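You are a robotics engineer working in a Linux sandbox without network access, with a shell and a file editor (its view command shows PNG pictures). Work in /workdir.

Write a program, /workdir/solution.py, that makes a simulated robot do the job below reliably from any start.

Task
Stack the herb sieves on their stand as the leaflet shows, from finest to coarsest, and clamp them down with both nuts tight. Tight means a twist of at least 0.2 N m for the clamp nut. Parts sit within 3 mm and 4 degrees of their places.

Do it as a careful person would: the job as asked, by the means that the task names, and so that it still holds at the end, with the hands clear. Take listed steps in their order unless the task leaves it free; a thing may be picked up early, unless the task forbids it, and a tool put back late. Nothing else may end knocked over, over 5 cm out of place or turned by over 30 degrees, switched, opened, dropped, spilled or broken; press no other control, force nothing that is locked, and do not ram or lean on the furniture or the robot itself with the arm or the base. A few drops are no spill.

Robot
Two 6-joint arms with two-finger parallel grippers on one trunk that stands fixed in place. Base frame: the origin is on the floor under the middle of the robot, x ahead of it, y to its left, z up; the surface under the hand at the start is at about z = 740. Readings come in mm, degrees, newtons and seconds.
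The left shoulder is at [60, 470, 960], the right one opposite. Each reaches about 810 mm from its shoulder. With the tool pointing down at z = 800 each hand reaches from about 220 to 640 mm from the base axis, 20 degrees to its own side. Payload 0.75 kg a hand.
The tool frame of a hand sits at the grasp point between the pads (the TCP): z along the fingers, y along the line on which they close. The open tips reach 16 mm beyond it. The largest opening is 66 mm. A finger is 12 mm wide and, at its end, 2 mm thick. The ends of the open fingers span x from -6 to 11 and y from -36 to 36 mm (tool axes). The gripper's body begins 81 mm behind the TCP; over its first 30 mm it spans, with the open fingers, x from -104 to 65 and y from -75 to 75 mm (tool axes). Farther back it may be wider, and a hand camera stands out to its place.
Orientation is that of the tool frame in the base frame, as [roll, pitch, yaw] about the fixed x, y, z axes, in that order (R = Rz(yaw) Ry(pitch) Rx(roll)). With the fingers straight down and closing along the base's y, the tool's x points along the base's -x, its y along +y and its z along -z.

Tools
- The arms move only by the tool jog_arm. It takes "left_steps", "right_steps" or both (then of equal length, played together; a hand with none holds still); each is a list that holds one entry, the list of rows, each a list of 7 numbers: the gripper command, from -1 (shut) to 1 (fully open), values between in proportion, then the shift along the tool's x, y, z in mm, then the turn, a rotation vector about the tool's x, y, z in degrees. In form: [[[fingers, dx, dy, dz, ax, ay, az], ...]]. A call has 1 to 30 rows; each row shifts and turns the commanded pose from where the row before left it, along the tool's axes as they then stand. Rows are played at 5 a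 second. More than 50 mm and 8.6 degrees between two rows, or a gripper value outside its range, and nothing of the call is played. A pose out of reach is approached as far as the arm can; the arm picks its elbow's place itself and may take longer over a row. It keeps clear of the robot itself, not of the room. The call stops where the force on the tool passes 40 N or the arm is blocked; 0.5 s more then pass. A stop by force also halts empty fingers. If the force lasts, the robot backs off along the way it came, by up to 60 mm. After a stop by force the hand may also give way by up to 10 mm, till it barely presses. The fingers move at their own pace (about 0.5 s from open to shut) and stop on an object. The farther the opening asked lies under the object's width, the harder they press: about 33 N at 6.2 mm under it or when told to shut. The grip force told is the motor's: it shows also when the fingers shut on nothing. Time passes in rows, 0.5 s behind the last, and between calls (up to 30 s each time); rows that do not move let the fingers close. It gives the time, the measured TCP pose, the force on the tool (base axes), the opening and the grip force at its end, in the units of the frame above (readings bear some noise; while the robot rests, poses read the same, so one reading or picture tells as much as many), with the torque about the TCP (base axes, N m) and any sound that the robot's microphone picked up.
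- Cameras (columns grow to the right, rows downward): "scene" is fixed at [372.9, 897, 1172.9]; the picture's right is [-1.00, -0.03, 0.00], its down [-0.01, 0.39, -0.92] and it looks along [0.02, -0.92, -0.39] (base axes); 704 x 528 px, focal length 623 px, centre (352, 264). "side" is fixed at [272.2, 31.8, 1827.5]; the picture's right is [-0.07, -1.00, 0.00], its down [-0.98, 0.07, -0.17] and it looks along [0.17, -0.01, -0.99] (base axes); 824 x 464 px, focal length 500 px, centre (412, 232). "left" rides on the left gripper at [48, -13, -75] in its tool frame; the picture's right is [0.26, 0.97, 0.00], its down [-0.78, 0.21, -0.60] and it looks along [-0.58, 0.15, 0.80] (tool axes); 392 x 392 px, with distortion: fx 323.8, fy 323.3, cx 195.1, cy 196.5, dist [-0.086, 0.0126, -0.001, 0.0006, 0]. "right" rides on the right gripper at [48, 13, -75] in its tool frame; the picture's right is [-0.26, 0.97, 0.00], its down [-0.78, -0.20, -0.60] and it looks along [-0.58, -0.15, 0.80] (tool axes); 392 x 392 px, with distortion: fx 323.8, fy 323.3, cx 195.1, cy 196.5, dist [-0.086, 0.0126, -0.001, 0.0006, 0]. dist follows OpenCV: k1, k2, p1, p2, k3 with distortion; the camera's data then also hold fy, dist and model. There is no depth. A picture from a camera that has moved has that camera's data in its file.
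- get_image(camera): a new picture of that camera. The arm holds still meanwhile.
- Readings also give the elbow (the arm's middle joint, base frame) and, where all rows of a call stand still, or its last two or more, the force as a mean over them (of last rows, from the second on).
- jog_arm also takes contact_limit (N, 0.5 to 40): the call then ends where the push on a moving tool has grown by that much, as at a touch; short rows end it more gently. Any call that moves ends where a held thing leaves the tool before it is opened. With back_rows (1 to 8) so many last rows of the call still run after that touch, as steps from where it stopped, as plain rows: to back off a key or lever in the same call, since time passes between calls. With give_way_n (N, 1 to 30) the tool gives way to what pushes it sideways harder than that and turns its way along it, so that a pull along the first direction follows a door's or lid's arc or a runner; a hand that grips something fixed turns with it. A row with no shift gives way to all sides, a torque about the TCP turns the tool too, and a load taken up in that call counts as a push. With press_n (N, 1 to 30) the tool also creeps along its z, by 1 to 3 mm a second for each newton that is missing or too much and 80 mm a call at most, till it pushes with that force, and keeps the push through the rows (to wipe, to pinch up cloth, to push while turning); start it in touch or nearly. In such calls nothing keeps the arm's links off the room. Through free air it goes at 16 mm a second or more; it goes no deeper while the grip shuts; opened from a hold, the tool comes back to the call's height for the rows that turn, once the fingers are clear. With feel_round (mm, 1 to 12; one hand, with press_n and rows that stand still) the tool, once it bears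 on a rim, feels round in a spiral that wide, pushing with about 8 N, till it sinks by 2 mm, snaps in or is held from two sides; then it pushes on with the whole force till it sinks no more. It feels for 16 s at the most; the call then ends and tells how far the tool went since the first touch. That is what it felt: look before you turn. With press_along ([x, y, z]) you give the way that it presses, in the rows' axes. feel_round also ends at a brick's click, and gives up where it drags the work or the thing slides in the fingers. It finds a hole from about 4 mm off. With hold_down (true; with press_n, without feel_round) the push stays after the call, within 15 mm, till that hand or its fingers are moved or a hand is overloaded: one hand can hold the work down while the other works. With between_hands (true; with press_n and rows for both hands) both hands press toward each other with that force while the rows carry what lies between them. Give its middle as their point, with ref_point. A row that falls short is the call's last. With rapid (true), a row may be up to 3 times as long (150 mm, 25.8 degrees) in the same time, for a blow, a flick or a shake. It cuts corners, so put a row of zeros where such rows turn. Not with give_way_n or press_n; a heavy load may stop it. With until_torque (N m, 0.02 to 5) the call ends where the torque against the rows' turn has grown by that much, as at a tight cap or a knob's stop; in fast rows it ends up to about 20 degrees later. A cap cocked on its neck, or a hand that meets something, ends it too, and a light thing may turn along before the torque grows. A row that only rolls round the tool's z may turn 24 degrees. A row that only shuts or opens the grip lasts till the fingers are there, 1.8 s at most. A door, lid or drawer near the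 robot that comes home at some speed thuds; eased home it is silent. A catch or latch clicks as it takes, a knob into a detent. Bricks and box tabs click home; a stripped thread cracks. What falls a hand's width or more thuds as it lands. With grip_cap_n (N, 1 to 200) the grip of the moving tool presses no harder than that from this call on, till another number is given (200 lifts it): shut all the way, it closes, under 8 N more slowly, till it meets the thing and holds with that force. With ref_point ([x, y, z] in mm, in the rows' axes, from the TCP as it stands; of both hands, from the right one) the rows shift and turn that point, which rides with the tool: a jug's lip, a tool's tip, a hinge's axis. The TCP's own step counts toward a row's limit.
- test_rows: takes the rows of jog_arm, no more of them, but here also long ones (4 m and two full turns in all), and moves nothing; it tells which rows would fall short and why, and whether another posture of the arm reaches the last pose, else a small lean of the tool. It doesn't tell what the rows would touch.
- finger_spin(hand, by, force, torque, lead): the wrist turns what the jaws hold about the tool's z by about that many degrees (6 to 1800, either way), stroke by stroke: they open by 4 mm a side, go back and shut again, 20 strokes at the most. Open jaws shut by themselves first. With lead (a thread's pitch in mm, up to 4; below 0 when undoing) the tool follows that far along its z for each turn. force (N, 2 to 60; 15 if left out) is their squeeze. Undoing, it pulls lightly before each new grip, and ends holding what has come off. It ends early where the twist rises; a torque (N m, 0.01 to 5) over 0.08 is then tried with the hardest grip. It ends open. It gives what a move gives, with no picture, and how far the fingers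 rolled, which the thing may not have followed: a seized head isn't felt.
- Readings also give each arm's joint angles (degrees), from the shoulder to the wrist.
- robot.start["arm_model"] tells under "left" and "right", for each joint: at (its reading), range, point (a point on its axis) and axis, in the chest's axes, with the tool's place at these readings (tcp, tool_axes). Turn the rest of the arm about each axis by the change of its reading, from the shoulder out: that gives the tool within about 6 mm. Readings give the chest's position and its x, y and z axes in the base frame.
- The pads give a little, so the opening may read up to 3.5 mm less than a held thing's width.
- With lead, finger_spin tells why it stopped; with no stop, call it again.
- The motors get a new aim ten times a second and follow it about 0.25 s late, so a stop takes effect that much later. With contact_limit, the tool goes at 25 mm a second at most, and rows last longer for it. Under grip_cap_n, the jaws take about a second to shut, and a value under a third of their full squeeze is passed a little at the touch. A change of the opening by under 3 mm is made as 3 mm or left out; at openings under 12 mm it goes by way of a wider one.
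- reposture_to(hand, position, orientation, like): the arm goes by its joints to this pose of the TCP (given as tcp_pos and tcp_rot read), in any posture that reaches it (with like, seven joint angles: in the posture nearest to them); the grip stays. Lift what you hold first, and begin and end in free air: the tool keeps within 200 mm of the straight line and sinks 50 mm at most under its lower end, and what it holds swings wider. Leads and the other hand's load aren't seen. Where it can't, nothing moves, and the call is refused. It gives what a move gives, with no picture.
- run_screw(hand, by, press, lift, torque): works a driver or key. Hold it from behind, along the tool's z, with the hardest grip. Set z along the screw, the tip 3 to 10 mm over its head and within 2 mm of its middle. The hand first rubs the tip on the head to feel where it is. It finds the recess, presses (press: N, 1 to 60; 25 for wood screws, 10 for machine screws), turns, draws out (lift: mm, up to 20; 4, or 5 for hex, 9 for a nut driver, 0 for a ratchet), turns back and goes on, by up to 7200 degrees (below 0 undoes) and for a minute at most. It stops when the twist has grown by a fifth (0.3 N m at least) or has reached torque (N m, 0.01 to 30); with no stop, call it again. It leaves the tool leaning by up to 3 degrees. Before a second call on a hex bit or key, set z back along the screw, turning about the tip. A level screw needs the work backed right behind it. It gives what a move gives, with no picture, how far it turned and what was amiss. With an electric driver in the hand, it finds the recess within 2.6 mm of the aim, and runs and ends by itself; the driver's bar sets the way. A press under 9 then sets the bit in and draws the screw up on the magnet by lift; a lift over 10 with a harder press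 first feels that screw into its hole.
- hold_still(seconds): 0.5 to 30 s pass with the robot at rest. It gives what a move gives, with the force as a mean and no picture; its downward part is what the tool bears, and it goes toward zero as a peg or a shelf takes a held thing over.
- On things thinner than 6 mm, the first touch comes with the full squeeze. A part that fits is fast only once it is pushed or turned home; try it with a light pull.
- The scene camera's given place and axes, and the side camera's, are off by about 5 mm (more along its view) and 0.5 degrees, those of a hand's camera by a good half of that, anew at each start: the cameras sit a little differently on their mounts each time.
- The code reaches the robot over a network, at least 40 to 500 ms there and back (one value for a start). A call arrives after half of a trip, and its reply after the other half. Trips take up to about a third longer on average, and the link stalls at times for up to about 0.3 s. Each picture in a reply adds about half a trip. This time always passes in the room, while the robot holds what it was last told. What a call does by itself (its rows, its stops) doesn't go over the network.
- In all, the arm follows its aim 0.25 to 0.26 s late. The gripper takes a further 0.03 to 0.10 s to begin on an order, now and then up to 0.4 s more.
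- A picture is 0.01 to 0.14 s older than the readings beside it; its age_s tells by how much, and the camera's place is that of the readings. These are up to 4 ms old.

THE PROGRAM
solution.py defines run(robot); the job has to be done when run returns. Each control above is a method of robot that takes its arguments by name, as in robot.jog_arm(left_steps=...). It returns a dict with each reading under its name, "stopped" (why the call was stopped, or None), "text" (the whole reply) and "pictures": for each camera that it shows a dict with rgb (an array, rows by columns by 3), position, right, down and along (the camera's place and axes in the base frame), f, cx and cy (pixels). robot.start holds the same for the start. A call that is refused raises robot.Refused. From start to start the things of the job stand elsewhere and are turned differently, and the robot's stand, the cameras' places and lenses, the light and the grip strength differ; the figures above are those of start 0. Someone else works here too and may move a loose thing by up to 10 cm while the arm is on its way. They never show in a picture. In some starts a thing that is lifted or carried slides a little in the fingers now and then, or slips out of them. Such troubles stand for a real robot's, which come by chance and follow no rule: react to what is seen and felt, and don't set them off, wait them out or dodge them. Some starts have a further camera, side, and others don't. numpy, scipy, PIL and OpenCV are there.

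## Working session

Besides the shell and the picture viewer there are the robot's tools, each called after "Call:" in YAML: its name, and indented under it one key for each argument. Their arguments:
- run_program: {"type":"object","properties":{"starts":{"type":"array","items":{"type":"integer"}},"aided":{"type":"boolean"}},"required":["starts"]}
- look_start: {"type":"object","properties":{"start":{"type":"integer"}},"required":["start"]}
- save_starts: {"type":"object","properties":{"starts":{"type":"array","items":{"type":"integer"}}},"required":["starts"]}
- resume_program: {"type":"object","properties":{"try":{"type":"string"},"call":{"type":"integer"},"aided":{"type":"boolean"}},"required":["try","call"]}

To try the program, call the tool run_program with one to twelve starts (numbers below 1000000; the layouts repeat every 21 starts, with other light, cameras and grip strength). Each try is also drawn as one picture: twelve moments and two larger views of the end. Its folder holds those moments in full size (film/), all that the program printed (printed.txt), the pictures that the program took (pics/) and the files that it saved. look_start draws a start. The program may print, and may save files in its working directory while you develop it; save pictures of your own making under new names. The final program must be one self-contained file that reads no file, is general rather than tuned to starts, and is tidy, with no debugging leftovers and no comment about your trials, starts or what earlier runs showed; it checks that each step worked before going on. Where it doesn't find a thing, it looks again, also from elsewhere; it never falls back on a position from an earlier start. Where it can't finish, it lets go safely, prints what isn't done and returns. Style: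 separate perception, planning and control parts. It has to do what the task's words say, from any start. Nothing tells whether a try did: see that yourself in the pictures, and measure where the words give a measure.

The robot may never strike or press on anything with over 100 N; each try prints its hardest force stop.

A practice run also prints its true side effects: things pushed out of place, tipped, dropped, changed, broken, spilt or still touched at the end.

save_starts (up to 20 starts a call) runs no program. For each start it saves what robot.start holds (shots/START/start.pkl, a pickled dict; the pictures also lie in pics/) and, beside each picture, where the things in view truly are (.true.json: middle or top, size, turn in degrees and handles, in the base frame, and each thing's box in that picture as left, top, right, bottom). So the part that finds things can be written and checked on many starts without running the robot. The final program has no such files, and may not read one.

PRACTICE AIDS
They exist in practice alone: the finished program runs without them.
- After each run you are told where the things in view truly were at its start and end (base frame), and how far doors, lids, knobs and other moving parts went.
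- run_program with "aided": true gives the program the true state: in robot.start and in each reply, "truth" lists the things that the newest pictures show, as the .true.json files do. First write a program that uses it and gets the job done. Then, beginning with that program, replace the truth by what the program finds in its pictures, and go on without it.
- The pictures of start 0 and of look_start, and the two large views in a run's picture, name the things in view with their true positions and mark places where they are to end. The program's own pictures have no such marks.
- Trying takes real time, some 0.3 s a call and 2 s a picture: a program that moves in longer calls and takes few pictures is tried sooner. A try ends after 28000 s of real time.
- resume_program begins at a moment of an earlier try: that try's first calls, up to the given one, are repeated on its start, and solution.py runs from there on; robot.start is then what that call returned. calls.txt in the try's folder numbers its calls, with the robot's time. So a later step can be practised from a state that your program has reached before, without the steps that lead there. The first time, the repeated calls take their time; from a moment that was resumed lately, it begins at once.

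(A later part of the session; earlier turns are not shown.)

```bash
cd /workdir; ls; wc -l src/* dev/*; cat src/p0_head.py
```

```text
dev
pics
runs
shots
solution.py
src
src_v1
start0
v
   132 src/p0_head.py
   653 src/p1_see.py
   565 src/p2_plan.py
   243 src/p3_control.py
   629 src/p4_job.py
    24 dev/a1.py
    63 dev/a2.py
    14 dev/a3.py
    46 dev/a4.py
    21 dev/a5.py
   126 dev/base.py
     3 dev/build.sh
    17 dev/cam.py
     8 dev/data.py
    50 dev/dry.py
    34 dev/e1.py
    55 dev/e2.py
    28 dev/e3.py
    23 dev/e4.py
    21 dev/e5.py
    25 dev/e6.py
     6 dev/ed.py
     9 dev/errs.py
    26 dev/f1.py
    19 dev/g1.py
    19 dev/h1.py
    15 dev/lib.py
    24 dev/mock.py
    12 dev/mont.py
    11 dev/n1.py
     9 dev/n2.py
    12 dev/n3.py
    27 dev/n4.py
    11 dev/off.py
    15 dev/replay.py
    14 dev/resume.sh
    22 dev/rl.py
   141 dev/see.py
     2 dev/stop.py
    27 dev/t1.py
    34 dev/t2.py
     5 dev/t3.py
    28 dev/t4.py
    14 dev/t5.py
    14 dev/t6.py
     8 dev/truth.py
    69 dev/wrap.py
    23 dev/x1.py
    38 dev/x2.py
    46 dev/x3.py
    41 dev/x4.py
    38 dev/x5.py
     4 dev/z1.py
    40 dev/z2.py
    56 dev/z3.py
    31 dev/z4.py
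     4 dev/z5.py
    25 dev/z6.py
     9 dev/z7.py
    34 dev/z8.py
  3762 total
"""Stack the herb sieves on their stand, finest first, and clamp them with the bar and both nuts.

The file has four parts: perception (finds things and calibrates the arms with the hand cameras),
planning (grips and collision-free paths), control (moves the soft arms) and the job itself.
Lengths are in mm and angles in degrees. Poses are 4x4 matrices in the base frame.
"""
import collections
import contextlib
import copy
import heapq
import itertools
import math

import cv2
import numpy as np
from scipy import ndimage

# ---------------------------------------------------------------------------------------------
# The things of the job. A part's frame is at the middle of its underside, z up, x along it.
# ---------------------------------------------------------------------------------------------

TABLE = 740.0
SIEVES = ("green", "red", "blue", "yellow", "purple", "orange")  # 0.5, 1, 2, 4, 6 and 8 mm mesh
STACK_ORDER, CLAMP = ("pan",) + SIEVES + ("lid",), ("bar", "nut")
RING_RADIUS, RING_BORE, RING_HEIGHT, RIM_BEVEL = 39.0, 36.5, 26.0, 0.7  # the pan and the sieves
SKIRT_RADIUS, SKIRT_HEIGHT, SKIRT_BEVEL = 34.6, 7.0, 1.2
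LID_EDGE, LID_TOP, KNOB_RADIUS, KNOB_TOP = 9.4, 10.0, 10.3, 27.0
BAR_LENGTH, BAR_WIDTH, BEAM_BOTTOM, BAR_TOP, BAR_BORE = 160.0, 24.0, 21.0, 31.4, 4.8
NUT_RADIUS, NUT_HEIGHT, NUT_BORE, KNURL_BOTTOM, KNURL_TOP, COLLAR_RADIUS = 12.8, 18.0, 4.1, 6.0, 16.8, 8.0
PLATE_LENGTH, PLATE_WIDTH, PLATE_BOTTOM, PLATE_TOP = 162.7, 108.4, 6.0, 17.8
SEAT_RADIUS, SEAT_TOP = 40.5, 26.0
ROD_OFFSET, ROD_RADIUS, ROD_TOP = 64.0, 4.0, 214.0
LEVELS = {kind: (RING_HEIGHT - SKIRT_HEIGHT) * (count + 1) for count, kind in enumerate(STACK_ORDER)}  # over the table
LEVELS["bar"] = LEVELS["lid"] + LID_TOP
LEVELS["nut"] = 200.0  # where it meets the thread
NUT_DOWN, THREAD_PITCH = 192.9, 1.25  # where it meets the bar

# The robot
SHOULDER = np.array([60.0, 470.0, 0.0])  # the left one, from the chest
UPPER_ARM, FOREARM, HAND, ELBOW_SET = 305.9, 300.0, 199.7, 11.3
FINGER_TIP, PAD_MIDDLE, WIDE_OPEN = 16.0, 2.5, 66.0

# ---------------------------------------------------------------------------------------------
# Geometry
# ---------------------------------------------------------------------------------------------


def pose(rotation=np.eye(3), place=(0, 0, 0)):
    matrix = np.eye(4)
    matrix[:3, :3], matrix[:3, 3] = rotation, place
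    return matrix


def shift(x=0.0, y=0.0, z=0.0):
    return pose(place=(x, y, z))


def turn(axis, angle):
    """Rotation about the x, y or z axis (0, 1, 2)."""
    c, s = math.cos(math.radians(angle)), math.sin(math.radians(angle))
    i, j = (axis + 1) % 3, (axis + 2) % 3
    matrix = np.eye(4)
    matrix[i, i], matrix[i, j], matrix[j, i], matrix[j, j] = c, -s, s, c
    return matrix


def nudge(step):
    """The pose that a shift and a rotation vector make."""
    return pose(cv2.Rodrigues(np.radians(np.asarray(step[3:], float)))[0], step[:3])


def rotation_vector(matrix):
    axis = np.array([matrix[2, 1] - matrix[1, 2], matrix[0, 2] - matrix[2, 0], matrix[1, 0] - matrix[0, 1]]) / 2
    sine = np.linalg.norm(axis)
    return axis * math.degrees(math.atan2(sine, (np.trace(matrix[:3, :3]) - 1) / 2)) / max(sine, 1e-12)


def inverse(matrix):
    return pose(matrix[:3, :3].T, -matrix[:3, :3].T @ matrix[:3, 3])


def transform(matrix, points):
    return np.asarray(points, float) @ matrix[:3, :3].T + matrix[:3, 3]


def difference(start, goal):
    """The shift and the rotation vector from one pose to another, in base axes."""
    return np.r_[goal[:3, 3] - start[:3, 3], rotation_vector(goal @ inverse(start))]


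def between(start, goal, share):
    """The pose a share of the straight way from one pose to another."""
    step = difference(start, goal) * share
    return pose((nudge(step) @ start)[:3, :3], start[:3, 3] + step[:3])


def within(error, tolerances):
    return np.linalg.norm(error[:2] / tolerances[:2]) < 1 and (np.abs(error) < tolerances).all()


def standing(x, y, z=TABLE, yaw=0.0):
    return shift(x, y, z) @ turn(2, yaw)


def yaw_of(matrix):
    return math.degrees(math.atan2(matrix[1, 0], matrix[0, 0]))


def lean_of(matrix):
    return math.degrees(math.acos(min(1.0, matrix[2, 2])))


def bearing(vector):
    return math.degrees(math.atan2(vector[1], vector[0]))


def wrap(angle, period=360.0):
    return (angle + period / 2) % period - period / 2


def unit(vectors):
    return vectors / (np.linalg.norm(vectors, axis=-1, keepdims=True) + 1e-12)


def ramp(value, zero, one):
    return np.clip((value - zero) / (one - zero), 0, 1)


class Failure(Exception):
    """A step did not work."""
```

```bash
cd /workdir; sed -n 1,420p src/p4_job.py
```

```text
# ---------------------------------------------------------------------------------------------
# The job: looking
# ---------------------------------------------------------------------------------------------

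SURVEY = [  # left-hand poses (place, heading, tilt) that look over the table from well above the rods
    ((300, 250, 1080), 0, -10), ((300, 130, 1060), -30, -10), ((400, 200, 1060), -30, 20), ((480, 170, 1030), 60, 10),
    ((420, 330, 1070), 0, 15), ((520, 420, 1020), -70, 20), ((420, 440, 1060), 15, -5), ((300, 470, 1080), 20, -10)]
REST = ((290, 400, 1020), 0, 10)
SLIPS = [(0, 0, slid, 0, swung, 0) for slid, swung in ((0, 0), (0, 12), (0, -12), (5, 0), (5, 12), (5, -12), (0, 24), (0, -24))]
SLIDE = (2.5, 0.7, 2.5, 2, 6, 2)  # how a part may sit off its place in the fingers
ALIGNED = {  # how exactly a part must hover over its seat (shift and turn)
    "ring": (0.6, 0.6, 1.2, 1.0, 1.0, 6.0), "bar": (0.4, 0.4, 1.2, 0.8, 0.8, 0.3), "nut": (0.4, 0.4, 1.2, 1.2, 1.2, 10.0)}
HOME = {"ring": 4.5, "bar": 2.4, "nut": 4.0}  # from this height over its seat a part that is let go sinks in by itself
NUT_OPENING, STROKE = 50.0, 300.0
TIGHT, TIGHT_ENOUGH = 0.34, 0.29  # N m as the wrist reads it, of which its own friction makes some 0.05
TRIES = 6


def mirrored(arm, place, heading, tilt):
    side = arm.model.side
    return tool_pose((place[0], place[1] * side, place[2]), heading * side, tilt)


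def above(matrix, height):
    return shift(z=height) @ matrix


def highest(kind, place):
    """How high the edge, or the hole, that is least far in stands in a part's pose."""
    if kind == "bar":
        return place[2, 3] + ROD_OFFSET * abs(place[2, 0])
    return place[2, 3] + (NUT_RADIUS if kind == "nut" else RING_RADIUS) * math.sin(math.radians(lean_of(place)))


def sits_right(kind, seat, place):
    return apart(seat, place) < 3.5 and lean_of(place) < 3 and highest(kind, place) < seat[2, 3] + (2.5 if kind == "bar" else 4)


class Job:
    def __init__(self, robot):
        self.rig, self.world = Rig(robot), World()
        self.arms = self.rig.arms
        self.held = {arm: None for arm in self.arms}
        self.home = None  # where the stand stood before it was drawn near

    def space(self, arm, others=None):
        """The room that an arm has to travel in."""
        thing, grip = self.held[arm] or (None, None)
        others = self.rig.other(arm).balls() if others is None else others
        return Space(self.world, arm.model, others, max(arm.opening, 3), grip and grip.load(), None, thing)

    def work_space(self, arm, touching=()):
        """The room that an arm has to put down what it holds. The other arm can get out of the way."""
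        thing, grip = self.held[arm]
        return Space(self.world, arm.model, None, grip.opening, grip.load(), touching, thing)

    def travel(self, arm, tool):
        """Goes to a tool pose by a clear way. The other arm makes room if it has to."""
        goal, other = arm.model.solve(tool), self.rig.other(arm)
        if goal is None:
            raise Failure(f"the {arm.name} arm cannot reach far enough")
        self.make_room(other, np.vstack(arm.model.balls(goal, WIDE_OPEN)))
        for joints in self.space(arm).route(arm.joints(), goal):
            self.rig.move({arm: [joints]}, FAST * (0.7 if self.held[arm] else 1))

    def make_room(self, arm, balls):
        on_a_rod = arm.asked_opening == SHUT and not self.held[arm]
        if gap_between(arm.balls(), balls) < 30 and not on_a_rod:
            self.rest(arm)

    def rest(self, arm):
        for joints in self.space(arm).route(arm.joints(), arm.model.solve(mirrored(arm, *REST))):
            self.rig.move({arm: [joints]})

    def survey(self):
        """Looks over the table with both hands, finds the things and calibrates the arms on them."""
        taken = {arm: [] for arm in self.arms}
        for look in SURVEY:
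            self.rig.move({arm: [arm.model.solve(mirrored(arm, *look))] for arm in self.arms})
            for arm in self.arms:
                taken[arm].append(self.rig.picture(arm))
        views, fingers, slacks = [], [], []
        for arm in self.arms:
            arm.wood = wood_colour([picture["rgb"] for picture, _, _ in taken[arm]])
            views += [self.rig.view(arm, picture) for picture in taken[arm]]
            fingers.append(sight_fingers(views[-len(SURVEY):]))
            slacks += arm.model.slacks() + fingers[-1].chain[-1:]
        calibrate(views, slacks, fingers, SIEVES, calibrated=False)
        for closer in (True, False):
            self.world.things = [Thing(kind, place) for kind, place, _ in calibrate(views, slacks, fingers, SHAPES, True)]
            self.world.map_table(views)
            if closer:
                views += [view for arm in self.arms for view in self.close_views(arm)]
        for kind in (collections.Counter([*SHAPES, "nut"]) - collections.Counter(t.kind for t in self.world.things)).elements():
            thing = Thing(kind, standing(OPEN_GROUND, 0))
            self.search(thing)
            self.world.things.append(thing)
            self.world.map_table(views)

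    def close_views(self, arm):
        """Views of the nearest things from low down and from all sides, in postures like those of the work."""
        things = [thing for thing in self.world.things if thing.kind in SIEVES + ("stand",)]
        things.sort(key=lambda thing: np.linalg.norm(thing.place[:3, 3] - [450, 150 * arm.model.side, TABLE]))
        looks = [((0, 10), (-60, -45)), ((35, 45), (30, 45)), ((0, 10), (45, 60)), ((35, 45), (-45, -30)), ((20, 30), (-15, 0, 15))]
        views = []
        for tilts, swings in looks:
            for thing in things[len(views) % 3:][:4]:
                tool = plan_gaze(self.space(arm), thing.place[:3, 3] + [0, 0, 20], 210, tilts, swings)
                if tool is not None:
                    self.travel(arm, tool)
                    views.append(self.rig.view(arm))
                    break
        self.rest(arm)
        return views

    def confirm(self, arm, thing):
        """Whether a thing close under the hand is still in its place, which is then known more exactly."""
        slack = Slack(3, 3, 0.7, 0.3, 0.3, 2 * (thing.kind in OBLONG))
        sighting = Sighting(self.rig.view(arm), DETAILS[thing.kind], [thing.place, slack])
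        home_in([sighting], [slack], 16)
        report("confirm", thing.kind, [sighting], place_of(sighting))
        if shown_well(sighting):
            thing.place = level(place_of(sighting)) if thing.on_table() else place_of(sighting)
        return shown_well(sighting)

    def spot(self, arm, thing):
        """Looks for a thing anywhere on the table from where the hand is, and notes its place."""
        if thing.kind == "stand" and self.world.stack():
            place = find_stack(self.rig.view(arm), self.seats())
            if place is not None:
                self.world.place_stand(place @ turn(2, 180 * round((yaw_of(thing.place) - yaw_of(place)) / 180)))
            return place is not None
        twins = [other for other in self.world.things if other is not thing and other.kind == thing.kind]
        seen = [sighting for _, sighting in detect(self.rig.view(arm), [thing.kind])
                if all(apart(place_of(sighting), twin.place) > 20 for twin in twins)]
        if seen:
            thing.place = level(place_of(max(seen, key=Sighting.hits)))
        return bool(seen)

    def search(self, thing):
        """Looks for a thing round its last place, then all over the table."""
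        arms = sorted(self.arms, key=lambda arm: -arm.model.side * thing.place[1, 3])
        for arm in arms:
            self.rig.set_fingers([arm], WIDE_OPEN)
            tools = [plan_gaze(self.space(arm), thing.place[:3, 3], 340, (0, 15, 30), swings) for swings in ((-45, -30), (0,), (30, 45))]
            for tool in [tool for tool in tools if tool is not None] + [mirrored(arm, *look) for look in SURVEY]:
                self.travel(arm, tool)
                if self.spot(arm, thing):
                    return
        raise Failure(f"the {thing.kind} is not to be found")

    # -----------------------------------------------------------------------------------------
    # The job: taking and setting down
    # -----------------------------------------------------------------------------------------

    def take(self, thing, move):
        """Grips a thing on the table and lifts it."""
        arm, grip, planned = move.arm, move.grip, thing.place
        self.rig.set_fingers([arm], grip.opening)
        self.travel(arm, off(move.pick, grip.way_down()[-1]))
        if not self.confirm(arm, thing):
            self.search(thing)
            if apart(thing.place, planned) > 6:
                raise Failure(f"the {thing.kind} has moved")
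            self.rig.set_fingers([arm], grip.opening)
            self.travel(arm, off(move.pick, grip.way_down()[-1]))
        turned_by = wrap(yaw_of(thing.place) - yaw_of(planned), 180) * (thing.kind == "bar")
        tool = grip.at(thing.place, yaw_of(move.pick @ inverse(grip.tool)) + turned_by)
        self.rig.slide(arm, above(tool, 22))
        self.rig.settle(arm, above(tool, 22), np.eye(4), (1.5, 1.5, 3, 2, 2, 2), 3)
        self.grasp(arm, thing, grip, tool)
        self.rig.slide(arm, above(tool, LIFT))
        self.check_grip(arm)

    def grasp(self, arm, thing, grip, tool):
        self.rig.slide(arm, tool, SLOW)
        self.rig.settle(arm, tool, np.eye(4), (1.0, 1.0, 1.2, 1.2, 1.2, 1.2), 4)
        self.rig.set_fingers([arm], SHUT)
        self.held[arm] = thing, grip
        self.check_grip(arm)

    def holds(self, arm):
        _, grip = self.held[arm]
        return max(1.0, grip.width - 4) < arm.opening < grip.width + 3

    def check_grip(self, arm):
        if not self.holds(arm):
            raise Failure(f"the {arm.name} hand does not hold the {self.held[arm][0].kind}")

    def in_hand(self, arm):
        """The held part's pose in the tool's frame, as the hand's own camera sees it."""
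        (thing, grip), view, slack = self.held[arm], self.rig.view(arm), Slack(*SLIDE)
        sighting = Sighting(view, DETAILS[thing.kind], view.hand + [slack, inverse(grip.tool)])
        home_in_from(SLIPS, [sighting], slack)
        report("hand", thing.kind, [sighting], place_of(sighting))
        return compose(sighting.chain[-2:]) if shown_well(sighting, share=0.6, least=15) else inverse(grip.tool)

    def let_go(self, arm, opening):
        self.rig.set_fingers([arm], opening)
        self.held[arm] = None
        self.rig.slide(arm, above(arm.tool(), 22), SLOW)

    def set_down(self, arm, place):
        """Stands the held thing on the table."""
        thing, grip = self.held[arm]
        cost, tool = grip.best(self.work_space(arm), place, UPWARD)
        if cost == math.inf:
            raise Failure(f"the {thing.kind} cannot be set down there")
        self.travel(arm, above(tool, LIFT))
        self.check_grip(arm)
        thing.place = level(tool @ inverse(grip.tool))
        holding = self.in_hand(arm)
        if arm.model.solve(thing.place @ inverse(holding)) is not None:
            tool = thing.place @ inverse(holding)
        self.rig.slide(arm, above(tool, 8))
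        self.rig.settle(arm, above(tool, 8), holding, (3, 3, 1.5, 1.5, 1.5, 5), 3)
        self.rig.slide(arm, above(tool, -1), SLOW, free=False)
        self.let_go(arm, grip.opening)
        self.rig.slide(arm, above(tool, LIFT))

    def put_aside(self, arm):
        """Stands the held thing on the nearest free spot."""
        thing, grip = self.held[arm]
        self.set_down(arm, plan_spot(self.work_space(arm), thing, grip, arm.tool()))

    # -----------------------------------------------------------------------------------------
    # The job: stacking
    # -----------------------------------------------------------------------------------------

    def post_watcher(self, watcher, target, others):
        """Brings a free hand to where it sees a target from the side, clear of the balls that the other arm will fill."""
        self.rig.set_fingers([watcher], WIDE_OPEN)
        for distance in (190, 220, 260, 320):
            tool = plan_gaze(self.space(watcher, others), target, distance, (30, 38), range(-40, 41, 10))
            if tool is not None:
                self.travel(watcher, tool)
                return
        raise Failure("there is no place from which to watch the stack")

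    def seats(self, without=None):
        return [(thing.kind, thing.seat) for thing in self.world.stack() if thing is not without]

    def watch_stack(self, height):
        """Brings both hands to where they see the stack at a height over the table."""
        target = transform(self.world.one("stand").place, (0, 0, height))
        for arm in self.arms:
            self.post_watcher(arm, target, np.array([[target[0] - back, target[1] - 90 * arm.model.side, target[2] + back, 70] for back in (100, 200)]))

    def stack_fit(self, arms, without=None):
        """A fit, still to be done, of the stack to new views from these hands."""
        views = [self.rig.view(arm) for arm in arms]
        views = [view.behind(*self.rig.other(arm).finger_hulls()) for arm, view in zip(arms, views)]
        return StackFit(views, self.world.one("stand").place, self.seats(without))

    def sight_stand(self, arms):
        seen = self.stack_fit(arms)
        good = seen.find()
        report("stand", "stand", seen.sightings, compose(seen.stand))
        if not good:
            self.world.one("stand").lost = True
            raise Failure("the stand is not in its place")
        self.world.place_stand(compose(seen.stand))

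    def sight_held(self, arm, shapes=DETAILS):
        """Fits the stack and the part held over it to new views from both hands."""
        thing, grip = self.held[arm]
        self.check_grip(arm)
        seen, slack = self.stack_fit([arm, self.rig.other(arm)]), Slack(*SLIDE)
        good = seen.find((thing.kind, shapes[thing.kind], seen.views[0].hand + [slack, inverse(grip.tool)]), slack, SLIPS)
        report("held", thing.kind, seen.sightings, seen.place(), "stand", compose(seen.stand))
        if not good:
            raise Failure(f"the {thing.kind} does not show over the stand")
        self.world.place_stand(compose(seen.stand))
        return seen

    def aim_tool(self, arm, seen, goal):
        """The tool's pose that brings the held part, as it was just seen, to a goal in the stand's frame."""
        return compose(seen.stand) @ goal @ inverse(seen.place()) @ arm.tool()

    def steer(self, arm, seen, goal, tolerances):
        tool, holding = self.aim_tool(arm, seen, goal), inverse(arm.tool()) @ seen.place()
        if np.linalg.norm(difference(arm.tool(), tool)) > 4:
            self.rig.slide(arm, tool, SLOW)
        self.rig.settle(arm, tool, holding, tolerances)

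    def hover(self, arm, goal, tolerances):
        """Steers the held part till the cameras show it at a goal in the stand's frame."""
        seen = self.sight_held(arm)
        for _ in range(3):
            if within(difference(seen.on_stand(), goal), tolerances * 1.6):
                break
            self.steer(arm, seen, goal, tolerances)
            seen = self.sight_held(arm)
        return seen

    def insert(self, arm, seat):
        """Lowers the held part, which is just over the stack or partly on it, into its seat."""
        kind = self.held[arm][0].kind
        family = kind if kind in CLAMP else "ring"
        entry, aligned = ENTRIES.get(kind, SKIRT_HEIGHT), np.array(ALIGNED[family])
        seen, depth = self.sight_held(arm), 1.0
        for _ in range(8):
            height, yaw = highest(kind, seen.on_stand()) - seat[2, 3], yaw_of(seen.on_stand())
            goal = seat @ turn(2, yaw - wrap(yaw, 180) * (kind == "bar"))
            note("  in", round(height, 1), difference(goal, seen.on_stand()))
            if kind in STACK_ORDER[1:]:  # it keeps within the ring below, as near to the stand's axis as may be
                goal[:2, 3] = 0.35 * seen.on_stand(1)[:2, 3]
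            if height < HOME[family]:
                if family == "ring" and apart(seen.on_stand(), seat) > 1.2:
                    self.steer(arm, seen, above(goal, 1.5), aligned)
                return
            if height > entry - 2.5:
                self.steer(arm, seen, above(goal, entry + 9), aligned * 3)
                seen = self.hover(arm, above(goal, entry + 3), aligned)
                tool = self.aim_tool(arm, seen, above(goal, entry - 7))
            else:
                depth -= 0.7
                tool = self.aim_tool(arm, seen, above(goal, depth))
            if kind in CLAMP:
                self.rig.stir(arm, tool, 2.5 if kind == "bar" or height > entry - 2.5 else 0.5)
            else:
                self.rig.slide(arm, tool, SLOW / 2, free=False)
            seen = self.sight_held(arm, NESTED)
        raise Failure(f"the {kind} does not go in")

    def sight_part(self, thing, seat, arms, slack):
        """Fits the stack, with a part that lies near a seat on it, to new views. Gives the fit, or None."""
        seen = self.stack_fit(arms, without=thing)
        good = seen.find((thing.kind, NESTED[thing.kind], seen.stand + [seat, slack]), slack, SLIPS[:1])
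        report("seated", thing.kind, seen.sightings, seen.place(), "stand", compose(seen.stand))
        if good:
            self.world.place_stand(compose(seen.stand))
        return seen if good else None

    def spot_on_stack(self, thing, arms):
        """Looks for a part that was let go over its seat. Notes where it lies, and whether it sits right."""
        for loose in (1, 2.5):
            seen = self.sight_part(thing, thing.aim, arms, Slack(*np.array((2, 2, 2.5, 2.5, 2.5, thing.kind == "bar")) * loose))
            if seen:
                thing.place = seen.place()
                thing.seat = thing.aim.copy() if sits_right(thing.kind, thing.aim, seen.on_stand()) else None
                return True
        return False

    def make_handy(self, thing, later):
        """Takes a thing to another spot on the table, if it is in the way or will be much easier to mount from there."""
        for _ in range(3):
            move = plan_relay(self.world, later, self.arms, thing)
            if move is None:
                return
            note("carry", thing.kind, move.arm.name, move.grip.tilt, move.drop[:2, 3])
            self.take(thing, move)
            self.set_down(move.arm, move.drop @ inverse(move.grip.tool))

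    def mount(self, thing):
        """Puts one part into its seat on the stand."""
        if thing.seat is not None:
            return
        self.make_handy(thing, self.world)
        move = plan_mounting(self.world, self.arms, thing)
        if move.cost == math.inf:
            raise Failure(f"no hand can bring the {thing.kind} to its place")
        note(thing.kind, move.arm.name, move.grip.tilt, move.grip.side)
        arm, watcher = move.arm, self.rig.other(move.arm)
        self.take(thing, move)
        way = [arm.model.solve(tool) for tool in move.waypoints()]
        target = transform(self.world.one("stand").place @ thing.aim, (0, 0, 12 + ENTRIES["bar"] * (thing.kind == "bar")))
        self.post_watcher(watcher, target, move.balls())
        self.sight_stand([watcher])
        self.travel(arm, move.waypoints()[-1])
        self.check_grip(arm)
        thing.failed[arm.name, move.grip.tilt, move.grip.side] += 1
        self.rig.move({arm: way[-2::-1]}, STEADY)
        for left in (2, 1, 0):
            self.insert(arm, thing.aim)
            tool = arm.tool()
            self.let_go(arm, move.grip.opening - 6)
            thing.place = self.world.one("stand").place @ thing.aim
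            thing.lost = not self.spot_on_stack(thing, [arm, watcher])
            if not left or thing.lost or thing.seat is not None or thing.kind != "bar":
                break
            self.grasp(arm, thing, move.grip, tool)
        self.rig.move({arm: way[1:]}, STEADY)
        if thing.seat is None:
            raise Failure(f"the {thing.kind} does not sit right")

    def stack_part(self, kind):
        thing = self.world.one(kind)
        thing.aim = shift(z=LEVELS[kind])
        self.mount(thing)

    # -----------------------------------------------------------------------------------------
    # The job: moving the stand
    # -----------------------------------------------------------------------------------------

    @contextlib.contextmanager
    def rods_held(self, grips):
        """Keeps each of these hands shut on its own rod. Grips are tool poses in the stand's frame."""
        stand = self.world.one("stand")
        self.rig.set_fingers(list(grips), ROD_OPENING)
        for arm, grip in grips.items():
            self.travel(arm, off(stand.place @ grip, ROD_WAY))
        self.sight_stand(list(grips))
        try:
            for arm, grip in grips.items():
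                self.rig.slide(arm, stand.place @ grip, SLOW)
                self.rig.settle(arm, stand.place @ grip, np.eye(4), (1.0, 1.0, 2, 1.5, 1.5, 1.5), 4)
            self.rig.set_fingers(list(grips), SHUT)
            if not all(ROD_RADIUS < arm.opening < 3 * ROD_RADIUS for arm in grips):
                raise Failure("a hand missed its rod")
            yield
        finally:
            self.rig.set_fingers(list(grips), ROD_OPENING)
            self.rig.move({arm: arm.line(off(arm.tool(), ROD_WAY)) for arm in grips}, SLOW)

    def draw(self, place):
        """Slides the stand, whose rods both hands hold, to a place. The soft arms must aim somewhat beyond it."""
        stand, beyond = self.world.one("stand"), np.zeros(6)
        grips = {arm: inverse(stand.place) @ arm.tool() for arm in self.arms}
        for _ in range(4):
```

```bash
cd /workdir; sed -n 420,640p src/p4_job.py
```

```text
        for _ in range(4):
            aim = standing(*(place[:2, 3] + beyond[:2]), TABLE + 2, yaw_of(place) + beyond[5])
            try:
                self.rig.move({arm: arm.line(aim @ grips[arm]) for arm in self.arms}, SLOW, free=False)
            finally:
                self.world.place_stand(stand_between(grips, stand.place))
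            error = difference(stand.place, place)
            note("  draw", error)
            if within(error, np.array((2.5, 2.5, 1, 1, 1, 2))):
                return
            beyond = np.clip(beyond + 0.8 * error, -12, 12)

    def haul(self, goal):
        """Draws the stand over the table with a hand on each rod."""
        stand = self.world.one("stand")
        for done in range(5):
            if within(difference(stand.place, goal), np.array((8, 8, 1, 1, 1, 5)) * max(1, done - 0.5)):
                return
            place, grips = plan_haul(self.world, self.arms, goal)
            note("haul", place[:2, 3], [(int(g[2, 3]), round(lean_of(g @ TOOL_DOWN))) for g in grips.values()])
            with self.rods_held(grips):
                self.draw(place)
            self.sight_stand(self.arms)
        raise Failure("the stand does not follow the hands")

    def nuts(self):
        """For each arm the nut that goes onto the rod on its side."""
        nuts = sorted((thing for thing in self.world.things if thing.kind == "nut"), key=lambda nut: -nut.place[1, 3])
        if nuts[0].aim is None:
            for arm, nut in zip(self.arms, nuts):
                nut.aim = above(own_rod(arm, self.world.one("stand").place), LEVELS["nut"])
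        return {arm: max(nuts, key=lambda nut: nut.aim[0, 3] * own_rod(arm, self.world.one("stand").place)[0, 3]) for arm in self.arms}

    def bring_near(self):
        """Clears the way and draws the stand to where the hands reach over its rods."""
        stand, bar = self.world.one("stand"), self.world.one("bar")
        station = standing(*STATION, yaw=90 * np.sign(stand.place[1, 0]))
        self.home = stand.place if self.home is None else self.home
        self.world.keep_clear = [Thing("stand", place) for place in track(stand.place, station)]
        for thing in self.world.things:
            if thing.kind in CLAMP and apart(thing.place, station) < 2.5 * BAR_LENGTH:
                self.search(thing)
        bar.aim = shift(z=LEVELS["bar"])
        for thing in [*self.nuts().values(), bar]:
            self.make_handy(thing, self.world.with_stand_at(station))
            if in_the_way(self.world, thing):
                raise Failure(f"the {thing.kind} cannot be moved out of the way")
        self.haul(station)
        self.world.keep_clear = []

    def put_back(self):
        self.haul(self.home)

    # -----------------------------------------------------------------------------------------
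    # The job: the nuts
    # -----------------------------------------------------------------------------------------

    def mount_nut(self, arm):
        self.mount(self.nuts()[arm])

    def grip_nut(self, arm, nut, spin, centre):
        """Turns the open hand back to a spin of its wrist and shuts it on a nut. Gives the level at which the nut shows."""
        self.rig.set_fingers([arm], NUT_OPENING)
        self.rig.roll(arm, spin - arm.read_joints[5], 23)
        seen = self.sight_part(nut, nut.seat, [arm, self.rig.other(arm)], Slack(0.3, 0.3, 2, 0.5, 0.5, 0))
        if not seen:
            raise Failure("a nut does not show on its rod")
        tool = over_nut(seen.place(), yaw_of(arm.tool() @ TOOL_DOWN), centre) @ inverse(compose(seen.views[0].hand)) @ arm.tool()
        if np.linalg.norm(difference(arm.tool(), tool)) > 4:
            self.rig.slide(arm, tool, SLOW)
        self.rig.settle(arm, tool, np.eye(4), (0.5, 0.5, 0.8, 1, 1, 10), 5)
        self.rig.set_fingers([arm], SHUT)
        if abs(arm.opening - 2 * NUT_RADIUS) > 3:
            raise Failure("a hand missed its nut")
        return seen.on_stand()[2, 3]

    def run_down(self, arm, nut):
        """Spins a nut down its thread in long strokes, till it is about to meet the bar."""
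        for _ in range(14):
            if nut.seat[2, 3] < NUT_DOWN + 0.1:
                return
            height = max(nut.seat[2, 3], self.grip_nut(arm, nut, -STROKE / 2, 0.0) - 3.5)
            start = arm.read_joints[5]
            twist = self.rig.roll(arm, min(STROKE, (height - NUT_DOWN) / THREAD_PITCH * 360), 20, until_torque=0.22)
            height -= (arm.read_joints[5] - start) / 360 * THREAD_PITCH
            note("  run", round(height, 1), twist)
            nut.seat[2, 3] = NUT_DOWN if twist is None and height < NUT_DOWN + 2 else height
        raise Failure("a nut does not run down its thread")

    def tighten(self, arm, nut):
        """Turns a nut on in small steps, till the wrist feels enough twist. Takes a new grip where the pads slip."""
        for regrips in range(10):
            if self.grip_nut(arm, nut, -60, PAD_MIDDLE) > NUT_DOWN + 4:
                nut.seat[2, 3] += 3
                raise Failure("a nut is not down on the bar")
            start, twists = arm.tool() @ shift(PAD_MIDDLE), [0.0]
            for _ in range(14):
                twists.append(self.rig.roll(arm, 20 if twists[-1] < 0.13 else 10, 6, PAD_MIDDLE))
                note("  twist", twists[-1], arm.opening, apart(arm.tool() @ shift(PAD_MIDDLE), start))
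                if twists[-1] is None:
                    break
                if np.mean(twists[-2:]) >= (TIGHT if regrips < 5 else TIGHT_ENOUGH):
                    return
                if twists[-1] < max(twists) - 0.12 or apart(arm.tool() @ shift(PAD_MIDDLE), start) > 2.5 or arm.read_joints[5] > 120:
                    break
        raise Failure("a nut does not come tight")

    def screw(self, arm, tight):
        """Runs a nut down, and tightens it if asked, while the other hand holds the stand still."""
        nut, other = self.nuts()[arm], self.rig.other(arm)
        grip = plan_rod_grip(self.world, other, [self.world.one("stand").place])
        if grip is None:
            raise Failure("no hand can hold the stand still")
        with self.rods_held({other: grip}):
            self.rig.set_fingers([arm], NUT_OPENING)
            self.travel(arm, above(over_nut(nut.place, bearing(nut.place[:3, 3] - arm.model.shoulder()) + STROKE / 2), 30))
            try:
                self.run_down(arm, nut)
                if tight:
                    self.tighten(arm, nut)
            finally:
                self.rig.set_fingers([arm], NUT_OPENING)
                self.rig.slide(arm, above(arm.tool(), 40))

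    # -----------------------------------------------------------------------------------------
    # The job: its steps, and going on after a mishap
    # -----------------------------------------------------------------------------------------

    def inspect(self):
        """Looks whether every part is still in its seat."""
        self.watch_stack(LEVELS["orange"])
        seen = self.stack_fit(self.arms)
        good = seen.find()
        report("end", "stand", seen.sightings, compose(seen.stand))
        note("end", [difference(seat, seen.on_stand(index)).round(1).tolist() for index, (_, seat) in enumerate(self.seats())])
        if not good or not all(sits_right(kind, seat, seen.on_stand(index)) for index, (kind, seat) in enumerate(self.seats())):
            raise Failure("the stack does not look right")

    def clear_hands(self):
        for arm in self.arms:
            self.rest(arm)

    def steps(self):
        """The job's steps, each as its name, what does it and that one's arguments."""
        left, right = self.arms
        return [("find the parts", self.survey),
                *((f"stack the {kind}" + " sieve" * (kind in SIEVES), self.stack_part, kind) for kind in STACK_ORDER),
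                ("draw the stand near", self.bring_near), ("fit the bar", self.stack_part, "bar"),
                ("fit the left nut", self.mount_nut, left), ("fit the right nut", self.mount_nut, right),
                ("run the left nut down", self.screw, left, False),  # before the other is tightened, or the bar would tilt
                ("tighten the right nut", self.screw, right, True), ("tighten the left nut", self.screw, left, True),
                ("put the stand back", self.put_back), ("check the stack", self.inspect), ("take the hands away", self.clear_hands)]

    def free_hands(self):
        """Sets down what the hands still hold, and marks as lost what has slipped out of them."""
        for arm in self.arms:
            if self.held[arm] and self.holds(arm):
                thing, grip = self.held[arm]
                place, clear = arm.tool() @ inverse(grip.tool), TABLE + LIFT
                if apart(place, self.world.one("stand").place) < ROD_OFFSET + NUT_RADIUS:
                    clear = TABLE + thing.aim[2, 3] + ENTRIES.get(thing.kind, SKIRT_HEIGHT) + 16
                self.rig.slide(arm, above(arm.tool(), max(0.0, clear - place[2, 3])), SLOW)
                self.put_aside(arm)
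            elif self.held[arm]:
                thing, grip = self.held[arm]
                thing.place, thing.lost, self.held[arm] = level(arm.tool() @ inverse(grip.tool)), True, None
                self.rig.set_fingers([arm], grip.opening)

    def recover(self):
        """Frees both hands and finds again what was lost."""
        self.free_hands()
        for thing in self.world.things:
            if thing.lost:
                if thing.aim is not None and apart(thing.place, self.world.one("stand").place) < 100:
                    self.watch_stack(thing.aim[2, 3] + 12)
                    thing.lost = not self.spot_on_stack(thing, self.arms)
                if thing.lost:
                    self.search(thing)
                thing.lost = False

    def persist(self, step, *arguments):
        """Does a step, and after a mishap tidies up and tries it again."""
        for left in range(TRIES, 0, -1):
            try:
                self.recover()
                return step(*arguments)
            except Failure as failure:
                note("  !", failure)
                if left == 1:
                    raise

    def give_up(self):
        for step in (self.free_hands, self.clear_hands):
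            with contextlib.suppress(Failure):
                step()


def run(robot):
    job = begin(robot)
    steps = job.steps()
    for count, (_, *step) in enumerate(steps):
        if count < job.done: continue
        try:
            job.persist(*step)
        except Failure as failure:
            job.give_up()
            print(f"Stopped because {failure}. Not done: {', '.join(name for name, *_ in steps[count:])}.")
            return
        job.done = count + 1; checkpoint(job)
    print("The sieves are stacked and clamped.")
```

```bash
cd /workdir; cat src/p3_control.py
```

```text
# ---------------------------------------------------------------------------------------------
# Control: moving the soft arms
# ---------------------------------------------------------------------------------------------

FAST, STEADY, SLOW = 34.0, 14.0, 6.0  # mm in a row
ROW_TURN, ROWS_IN_CALL = 7.0, 30
SHUT = 0.0


def read_pose(reply, name):
    roll, pitch, yaw = reply[f"{name}_tcp_rot"]
    return shift(*reply[f"{name}_tcp_pos"]) @ turn(2, yaw) @ turn(1, pitch) @ turn(0, roll)


def camera_pose(picture):
    u, _, v = np.linalg.svd(np.array([picture["right"], picture["down"], picture["along"]], float).T)
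    return pose(u @ v, picture["position"])


class Friction:
    """How far the command must lead each joint: a bias, and a width in the direction of motion. A Kalman filter."""

    def __init__(self):
        self.state = np.array([(0, 0.2), (-0.4, 0.75), (-0.1, 0.35), (0, 0.15), (0, 0.15), (0, 0.25)])
        self.covariance = np.array([np.diag([0.5, 0.25 * width]) ** 2 for width in self.state[:, 1]])

    def lead(self, directions):
        return self.state[:, 0] + directions * self.state[:, 1]

    def forget(self, drift):
        self.covariance[:, 0, 0] += drift ** 2
        self.covariance[:, 1, 1] += (0.1 * drift) ** 2

    def learn(self, lead, directions):
        for joint in np.flatnonzero(np.abs(directions) == 1):
            seen, covariance = np.array([1, directions[joint]]), self.covariance[joint]
            gain = covariance @ seen / (seen @ covariance @ seen + 0.06 ** 2)
            self.state[joint] += gain * (lead[joint] - seen @ self.state[joint])
            self.covariance[joint] = covariance - np.outer(gain, seen @ covariance)
        self.state[:, 1] = np.clip(self.state[:, 1], 0.03, 1.5)


class Arm:
    """One arm's readings and the pose last commanded. Postures and poses given to it are true ones, not read ones."""

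    def __init__(self, name, start):
        mount = inverse(read_pose(start, name)) @ camera_pose(start["pictures"][name])
        self.name, self.friction = name, Friction()
        self.model = Kinematics(1 if name == "left" else -1, np.array(start["chest position"], float), mount)
        self.note(start)
        self.command, self.asked_opening, self.directions = self.read_tool, WIDE_OPEN, np.zeros(6)
        self.wood, self.play = None, None

    def note(self, reply):
        self.read_tool, self.opening = read_pose(reply, self.name), reply[f"{self.name}_opening"]
        self.read_joints = backward(self.model.nominal_shoulder, self.read_tool)
        if self.read_joints is None:
            side = self.model.side
            self.read_joints = np.delete(reply[f"{self.name}_joint angles"], 2) * [-side, 1, 1, -side, 1, -side]

    def joints(self):
        return self.read_joints + self.model.offsets()

    def tool(self):
        return self.model.tool(self.joints())

    def balls(self):
        return np.vstack(self.model.balls(self.joints(), self.opening))

    def finger_hulls(self):
        return [transform(self.tool(), finger_hull(self.opening, side)) for side in (1, -1)]

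    def chain(self, read_tool):
        """The chain to the tool. Pictures taken while the arm stays put share one play."""
        self.play = self.play or Slack(0.7, 0.7, 0.7, 0.16, 0.16, 0.16)
        return self.model.chain(self.read_joints, read_tool, self.play)

    def row(self, step=(0,) * 6):
        return [2 * self.asked_opening / WIDE_OPEN - 1, *map(float, step)]

    def rows(self, postures):
        """The rows that take the arm through these postures, each joint's command leading it by its friction."""
        rows, before, self.play = [], self.joints(), None
        for joints in postures:
            self.directions, before = np.clip((joints - before) / 0.02, -1, 1), joints
            asked = forward(self.model.nominal_shoulder, joints - self.model.offsets() + self.friction.lead(self.directions))
            step = inverse(self.command) @ asked
            parts = 1 + int(max(np.linalg.norm(step[:3, 3]) / 49, np.linalg.norm(rotation_vector(step)) / 8.5))
            for left in range(parts, 0, -1):
                step = inverse(self.command) @ asked
                step = np.r_[step[:3, 3], rotation_vector(step)] / left
                rows.append(self.row(step))
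                self.command = self.command @ nudge(step)
        return rows

    def learn(self, travel):
        """After a move in free air, compares the command with the reading."""
        asked = backward(self.model.nominal_shoulder, self.command)
        self.friction.forget(0.04 + min(0.5, 0.01 * travel))
        if asked is None or np.abs(asked - self.read_joints - self.friction.lead(self.directions)).max() > 3.0:
            self.restart(self.directions)
        else:
            self.friction.learn(asked - self.read_joints, self.directions)

    def restart(self, directions=0.0):
        """Takes the command from the reading, where the robot has not kept the one that it was given."""
        self.command = forward(self.model.nominal_shoulder, self.read_joints + self.friction.lead(directions))
        self.friction.forget(0.5)

    def line(self, goal):
        """The postures along a straight line from the present pose."""
        start = self.tool()
        count = int(math.dist(start[:3, 3], goal[:3, 3]) / 10) + 2
        return [self.model.nearest(between(start, goal, t)) for t in np.linspace(0, 1, count)[1:]]

    def correction(self, error, point, tolerances):
        """The joint step that best removes a small error at a point that rides on the tool.

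        No joint stops just where it should, so only those are moved that are worth that risk.
        """
        joints, here = self.joints(), self.tool() @ point
        levers = np.array([difference(here, self.model.tool(joints + step) @ point) for step in np.eye(6) * 0.1]).T
        levers, error = 10 * levers / tolerances[:, None], error / tolerances
        risks = (levers ** 2).sum(0) * (0.05 + 0.12 * self.friction.state[:, 1]) ** 2
        options = []
        for chosen in list(itertools.product((0, 1), repeat=6))[1:]:
            some = levers * chosen
            step = np.linalg.solve(some.T @ some + 0.02 * np.eye(6), some.T @ error)
            options.append((((some @ step - error) ** 2).sum() + risks @ chosen, step))
        return min(options, key=lambda option: option[0])[1]


def paced(paths, speed):
    """For each arm one posture per row along its path, all in step and with a gentle start and end."""
    fine, lengths = {}, {}
    for arm, postures in paths.items():
        corners = [arm.joints(), *postures]
        pieces = np.linspace(0, 1, max(1, 12 // len(postures)) + 1)[1:]
        fine[arm] = np.array([corners[0]] + [a + (b - a) * t for a, b in zip(corners, corners[1:]) for t in pieces])
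        tools = [arm.model.tool(joints) for joints in fine[arm]]
        steps = np.array([difference(a, b) for a, b in zip(tools, tools[1:])])
        rows = np.maximum(np.linalg.norm(steps[:, :3], axis=1) / speed, np.linalg.norm(steps[:, 3:], axis=1) / min(ROW_TURN, speed / 2))
        lengths[arm] = np.r_[0, np.cumsum(rows + 1e-6)]
    count = math.ceil(max(length[-1] for length in lengths.values())) + 2
    pace = np.minimum(np.minimum(np.arange(count) + 0.5, count - np.arange(count) - 0.5), 2)
    shares = np.cumsum(pace) / pace.sum()
    return {arm: np.array([np.interp(shares * lengths[arm][-1], lengths[arm], joint) for joint in fine[arm].T]).T for arm in paths}


class Rig:
    """Both arms and their cameras."""

    def __init__(self, robot):
        self.robot = robot
        self.arms = [Arm(name, robot.start) for name in ("left", "right")]

    def other(self, arm):
        return self.arms[arm is self.arms[0]]

    def call(self, tool, **arguments):
        try:
            reply = getattr(self.robot, tool)(**arguments)
        except self.robot.Refused as refusal:
            for arm in self.arms:
                arm.restart()
            raise Failure(f"a call was refused: {refusal}") from refusal
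        for arm in self.arms:
            arm.note(reply)
        return reply

    def play(self, rows):
        """Plays each arm's rows. A stop by force is a failure."""
        count = max(map(len, rows.values()))
        rows = {arm: own + [arm.row()] * (count - len(own)) for arm, own in rows.items()}
        for first in range(0, count, ROWS_IN_CALL):
            reply = self.call("jog_arm", **{f"{arm.name}_steps": [own[first:first + ROWS_IN_CALL]] for arm, own in rows.items()})
            if reply["stopped"]:
                for arm in rows:
                    arm.restart()
                raise Failure(f"a move was stopped: {reply['stopped']}")

    def step(self, postures, free=True):
        """Goes through one posture per row. Free says that the hands end up touching nothing."""
        starts = {arm: arm.joints() for arm in postures}
        self.play({arm: arm.rows(own) + [arm.row()] for arm, own in postures.items()})
        if free:
            for arm, start in starts.items():
                arm.learn(np.abs(arm.joints() - start).max())

    def move(self, paths, speed=FAST, free=True):
        self.step(paced(paths, speed), free)

    def slide(self, arm, goal, speed=STEADY, free=True):
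        self.move({arm: arm.line(goal)}, speed, free)

    def stir(self, arm, goal, radius):
        """Sinks to a goal, circling and swaying ever wider, so that a held part that bears on an edge finds its hole."""
        start, postures = arm.tool(), []
        for t in np.linspace(0, 1, 29)[1:]:
            tool, sway = between(start, goal, min(1.0, 2.5 * t)), 0.6 * radius * t * math.sin(4 * math.pi * t)
            aside = radius * t * turn(2, 3 * 360 * t)[:3, 0]
            postures.append(arm.model.nearest(pose((turn(2, sway) @ tool)[:3, :3], tool[:3, 3] + aside)))
        self.step({arm: postures + [arm.model.nearest(goal)]}, free=False)

    def settle(self, arm, goal, point, tolerances, tries=8):
        """Works the tool onto a goal, till a point that rides on it is within the tolerances (shift and turn)."""
        for left in range(tries, -1, -1):
            error = difference(arm.tool() @ point, goal @ point)
            if within(error, tolerances):
                return True
            if left:
                self.step({arm: [arm.joints() + arm.correction(error, point, np.array(tolerances, float))]})
        return False

    def roll(self, arm, angle, pace, centre=0.0, **limit):
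        """Turns the wrist clockwise, about a line that lies so far along the pads.

        Gives the twist that it meets at the end (N m), or None if it was stopped on the way.
        """
        count = math.ceil(abs(angle) / pace) or 1
        rows = [arm.row((0, 0, 0, 0, 0, angle / count))] * count + [arm.row()] * 2
        about = {"ref_point": [centre, 0.0, 0.0]} if centre else {}
        reply = self.call("jog_arm", **{f"{arm.name}_steps": [rows]}, **about, **limit)
        arm.command, arm.play = arm.command @ shift(centre) @ turn(2, angle) @ shift(-centre), None
        if reply["stopped"]:
            arm.restart()
            return None
        return -float(np.dot(reply[f"{arm.name}_wrist_torque"], arm.tool()[:3, 2]))

    def set_fingers(self, arms, opening):
        for arm in arms:
            arm.asked_opening = opening
        self.play({arm: [arm.row()] * 2 for arm in arms})

    def picture(self, arm):
        """A picture from a hand's camera, with the chain that leads to that hand and the fingers' opening."""
        picture = self.robot.get_image(camera=arm.name)["pictures"][arm.name]
        return picture, arm.chain(camera_pose(picture) @ inverse(arm.model.mount[1])), arm.opening

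    def view(self, arm, taken=None):
        picture, hand, opening = taken or self.picture(arm)
        return View(picture, arm.wood, hand, arm.model.mount, opening)
```

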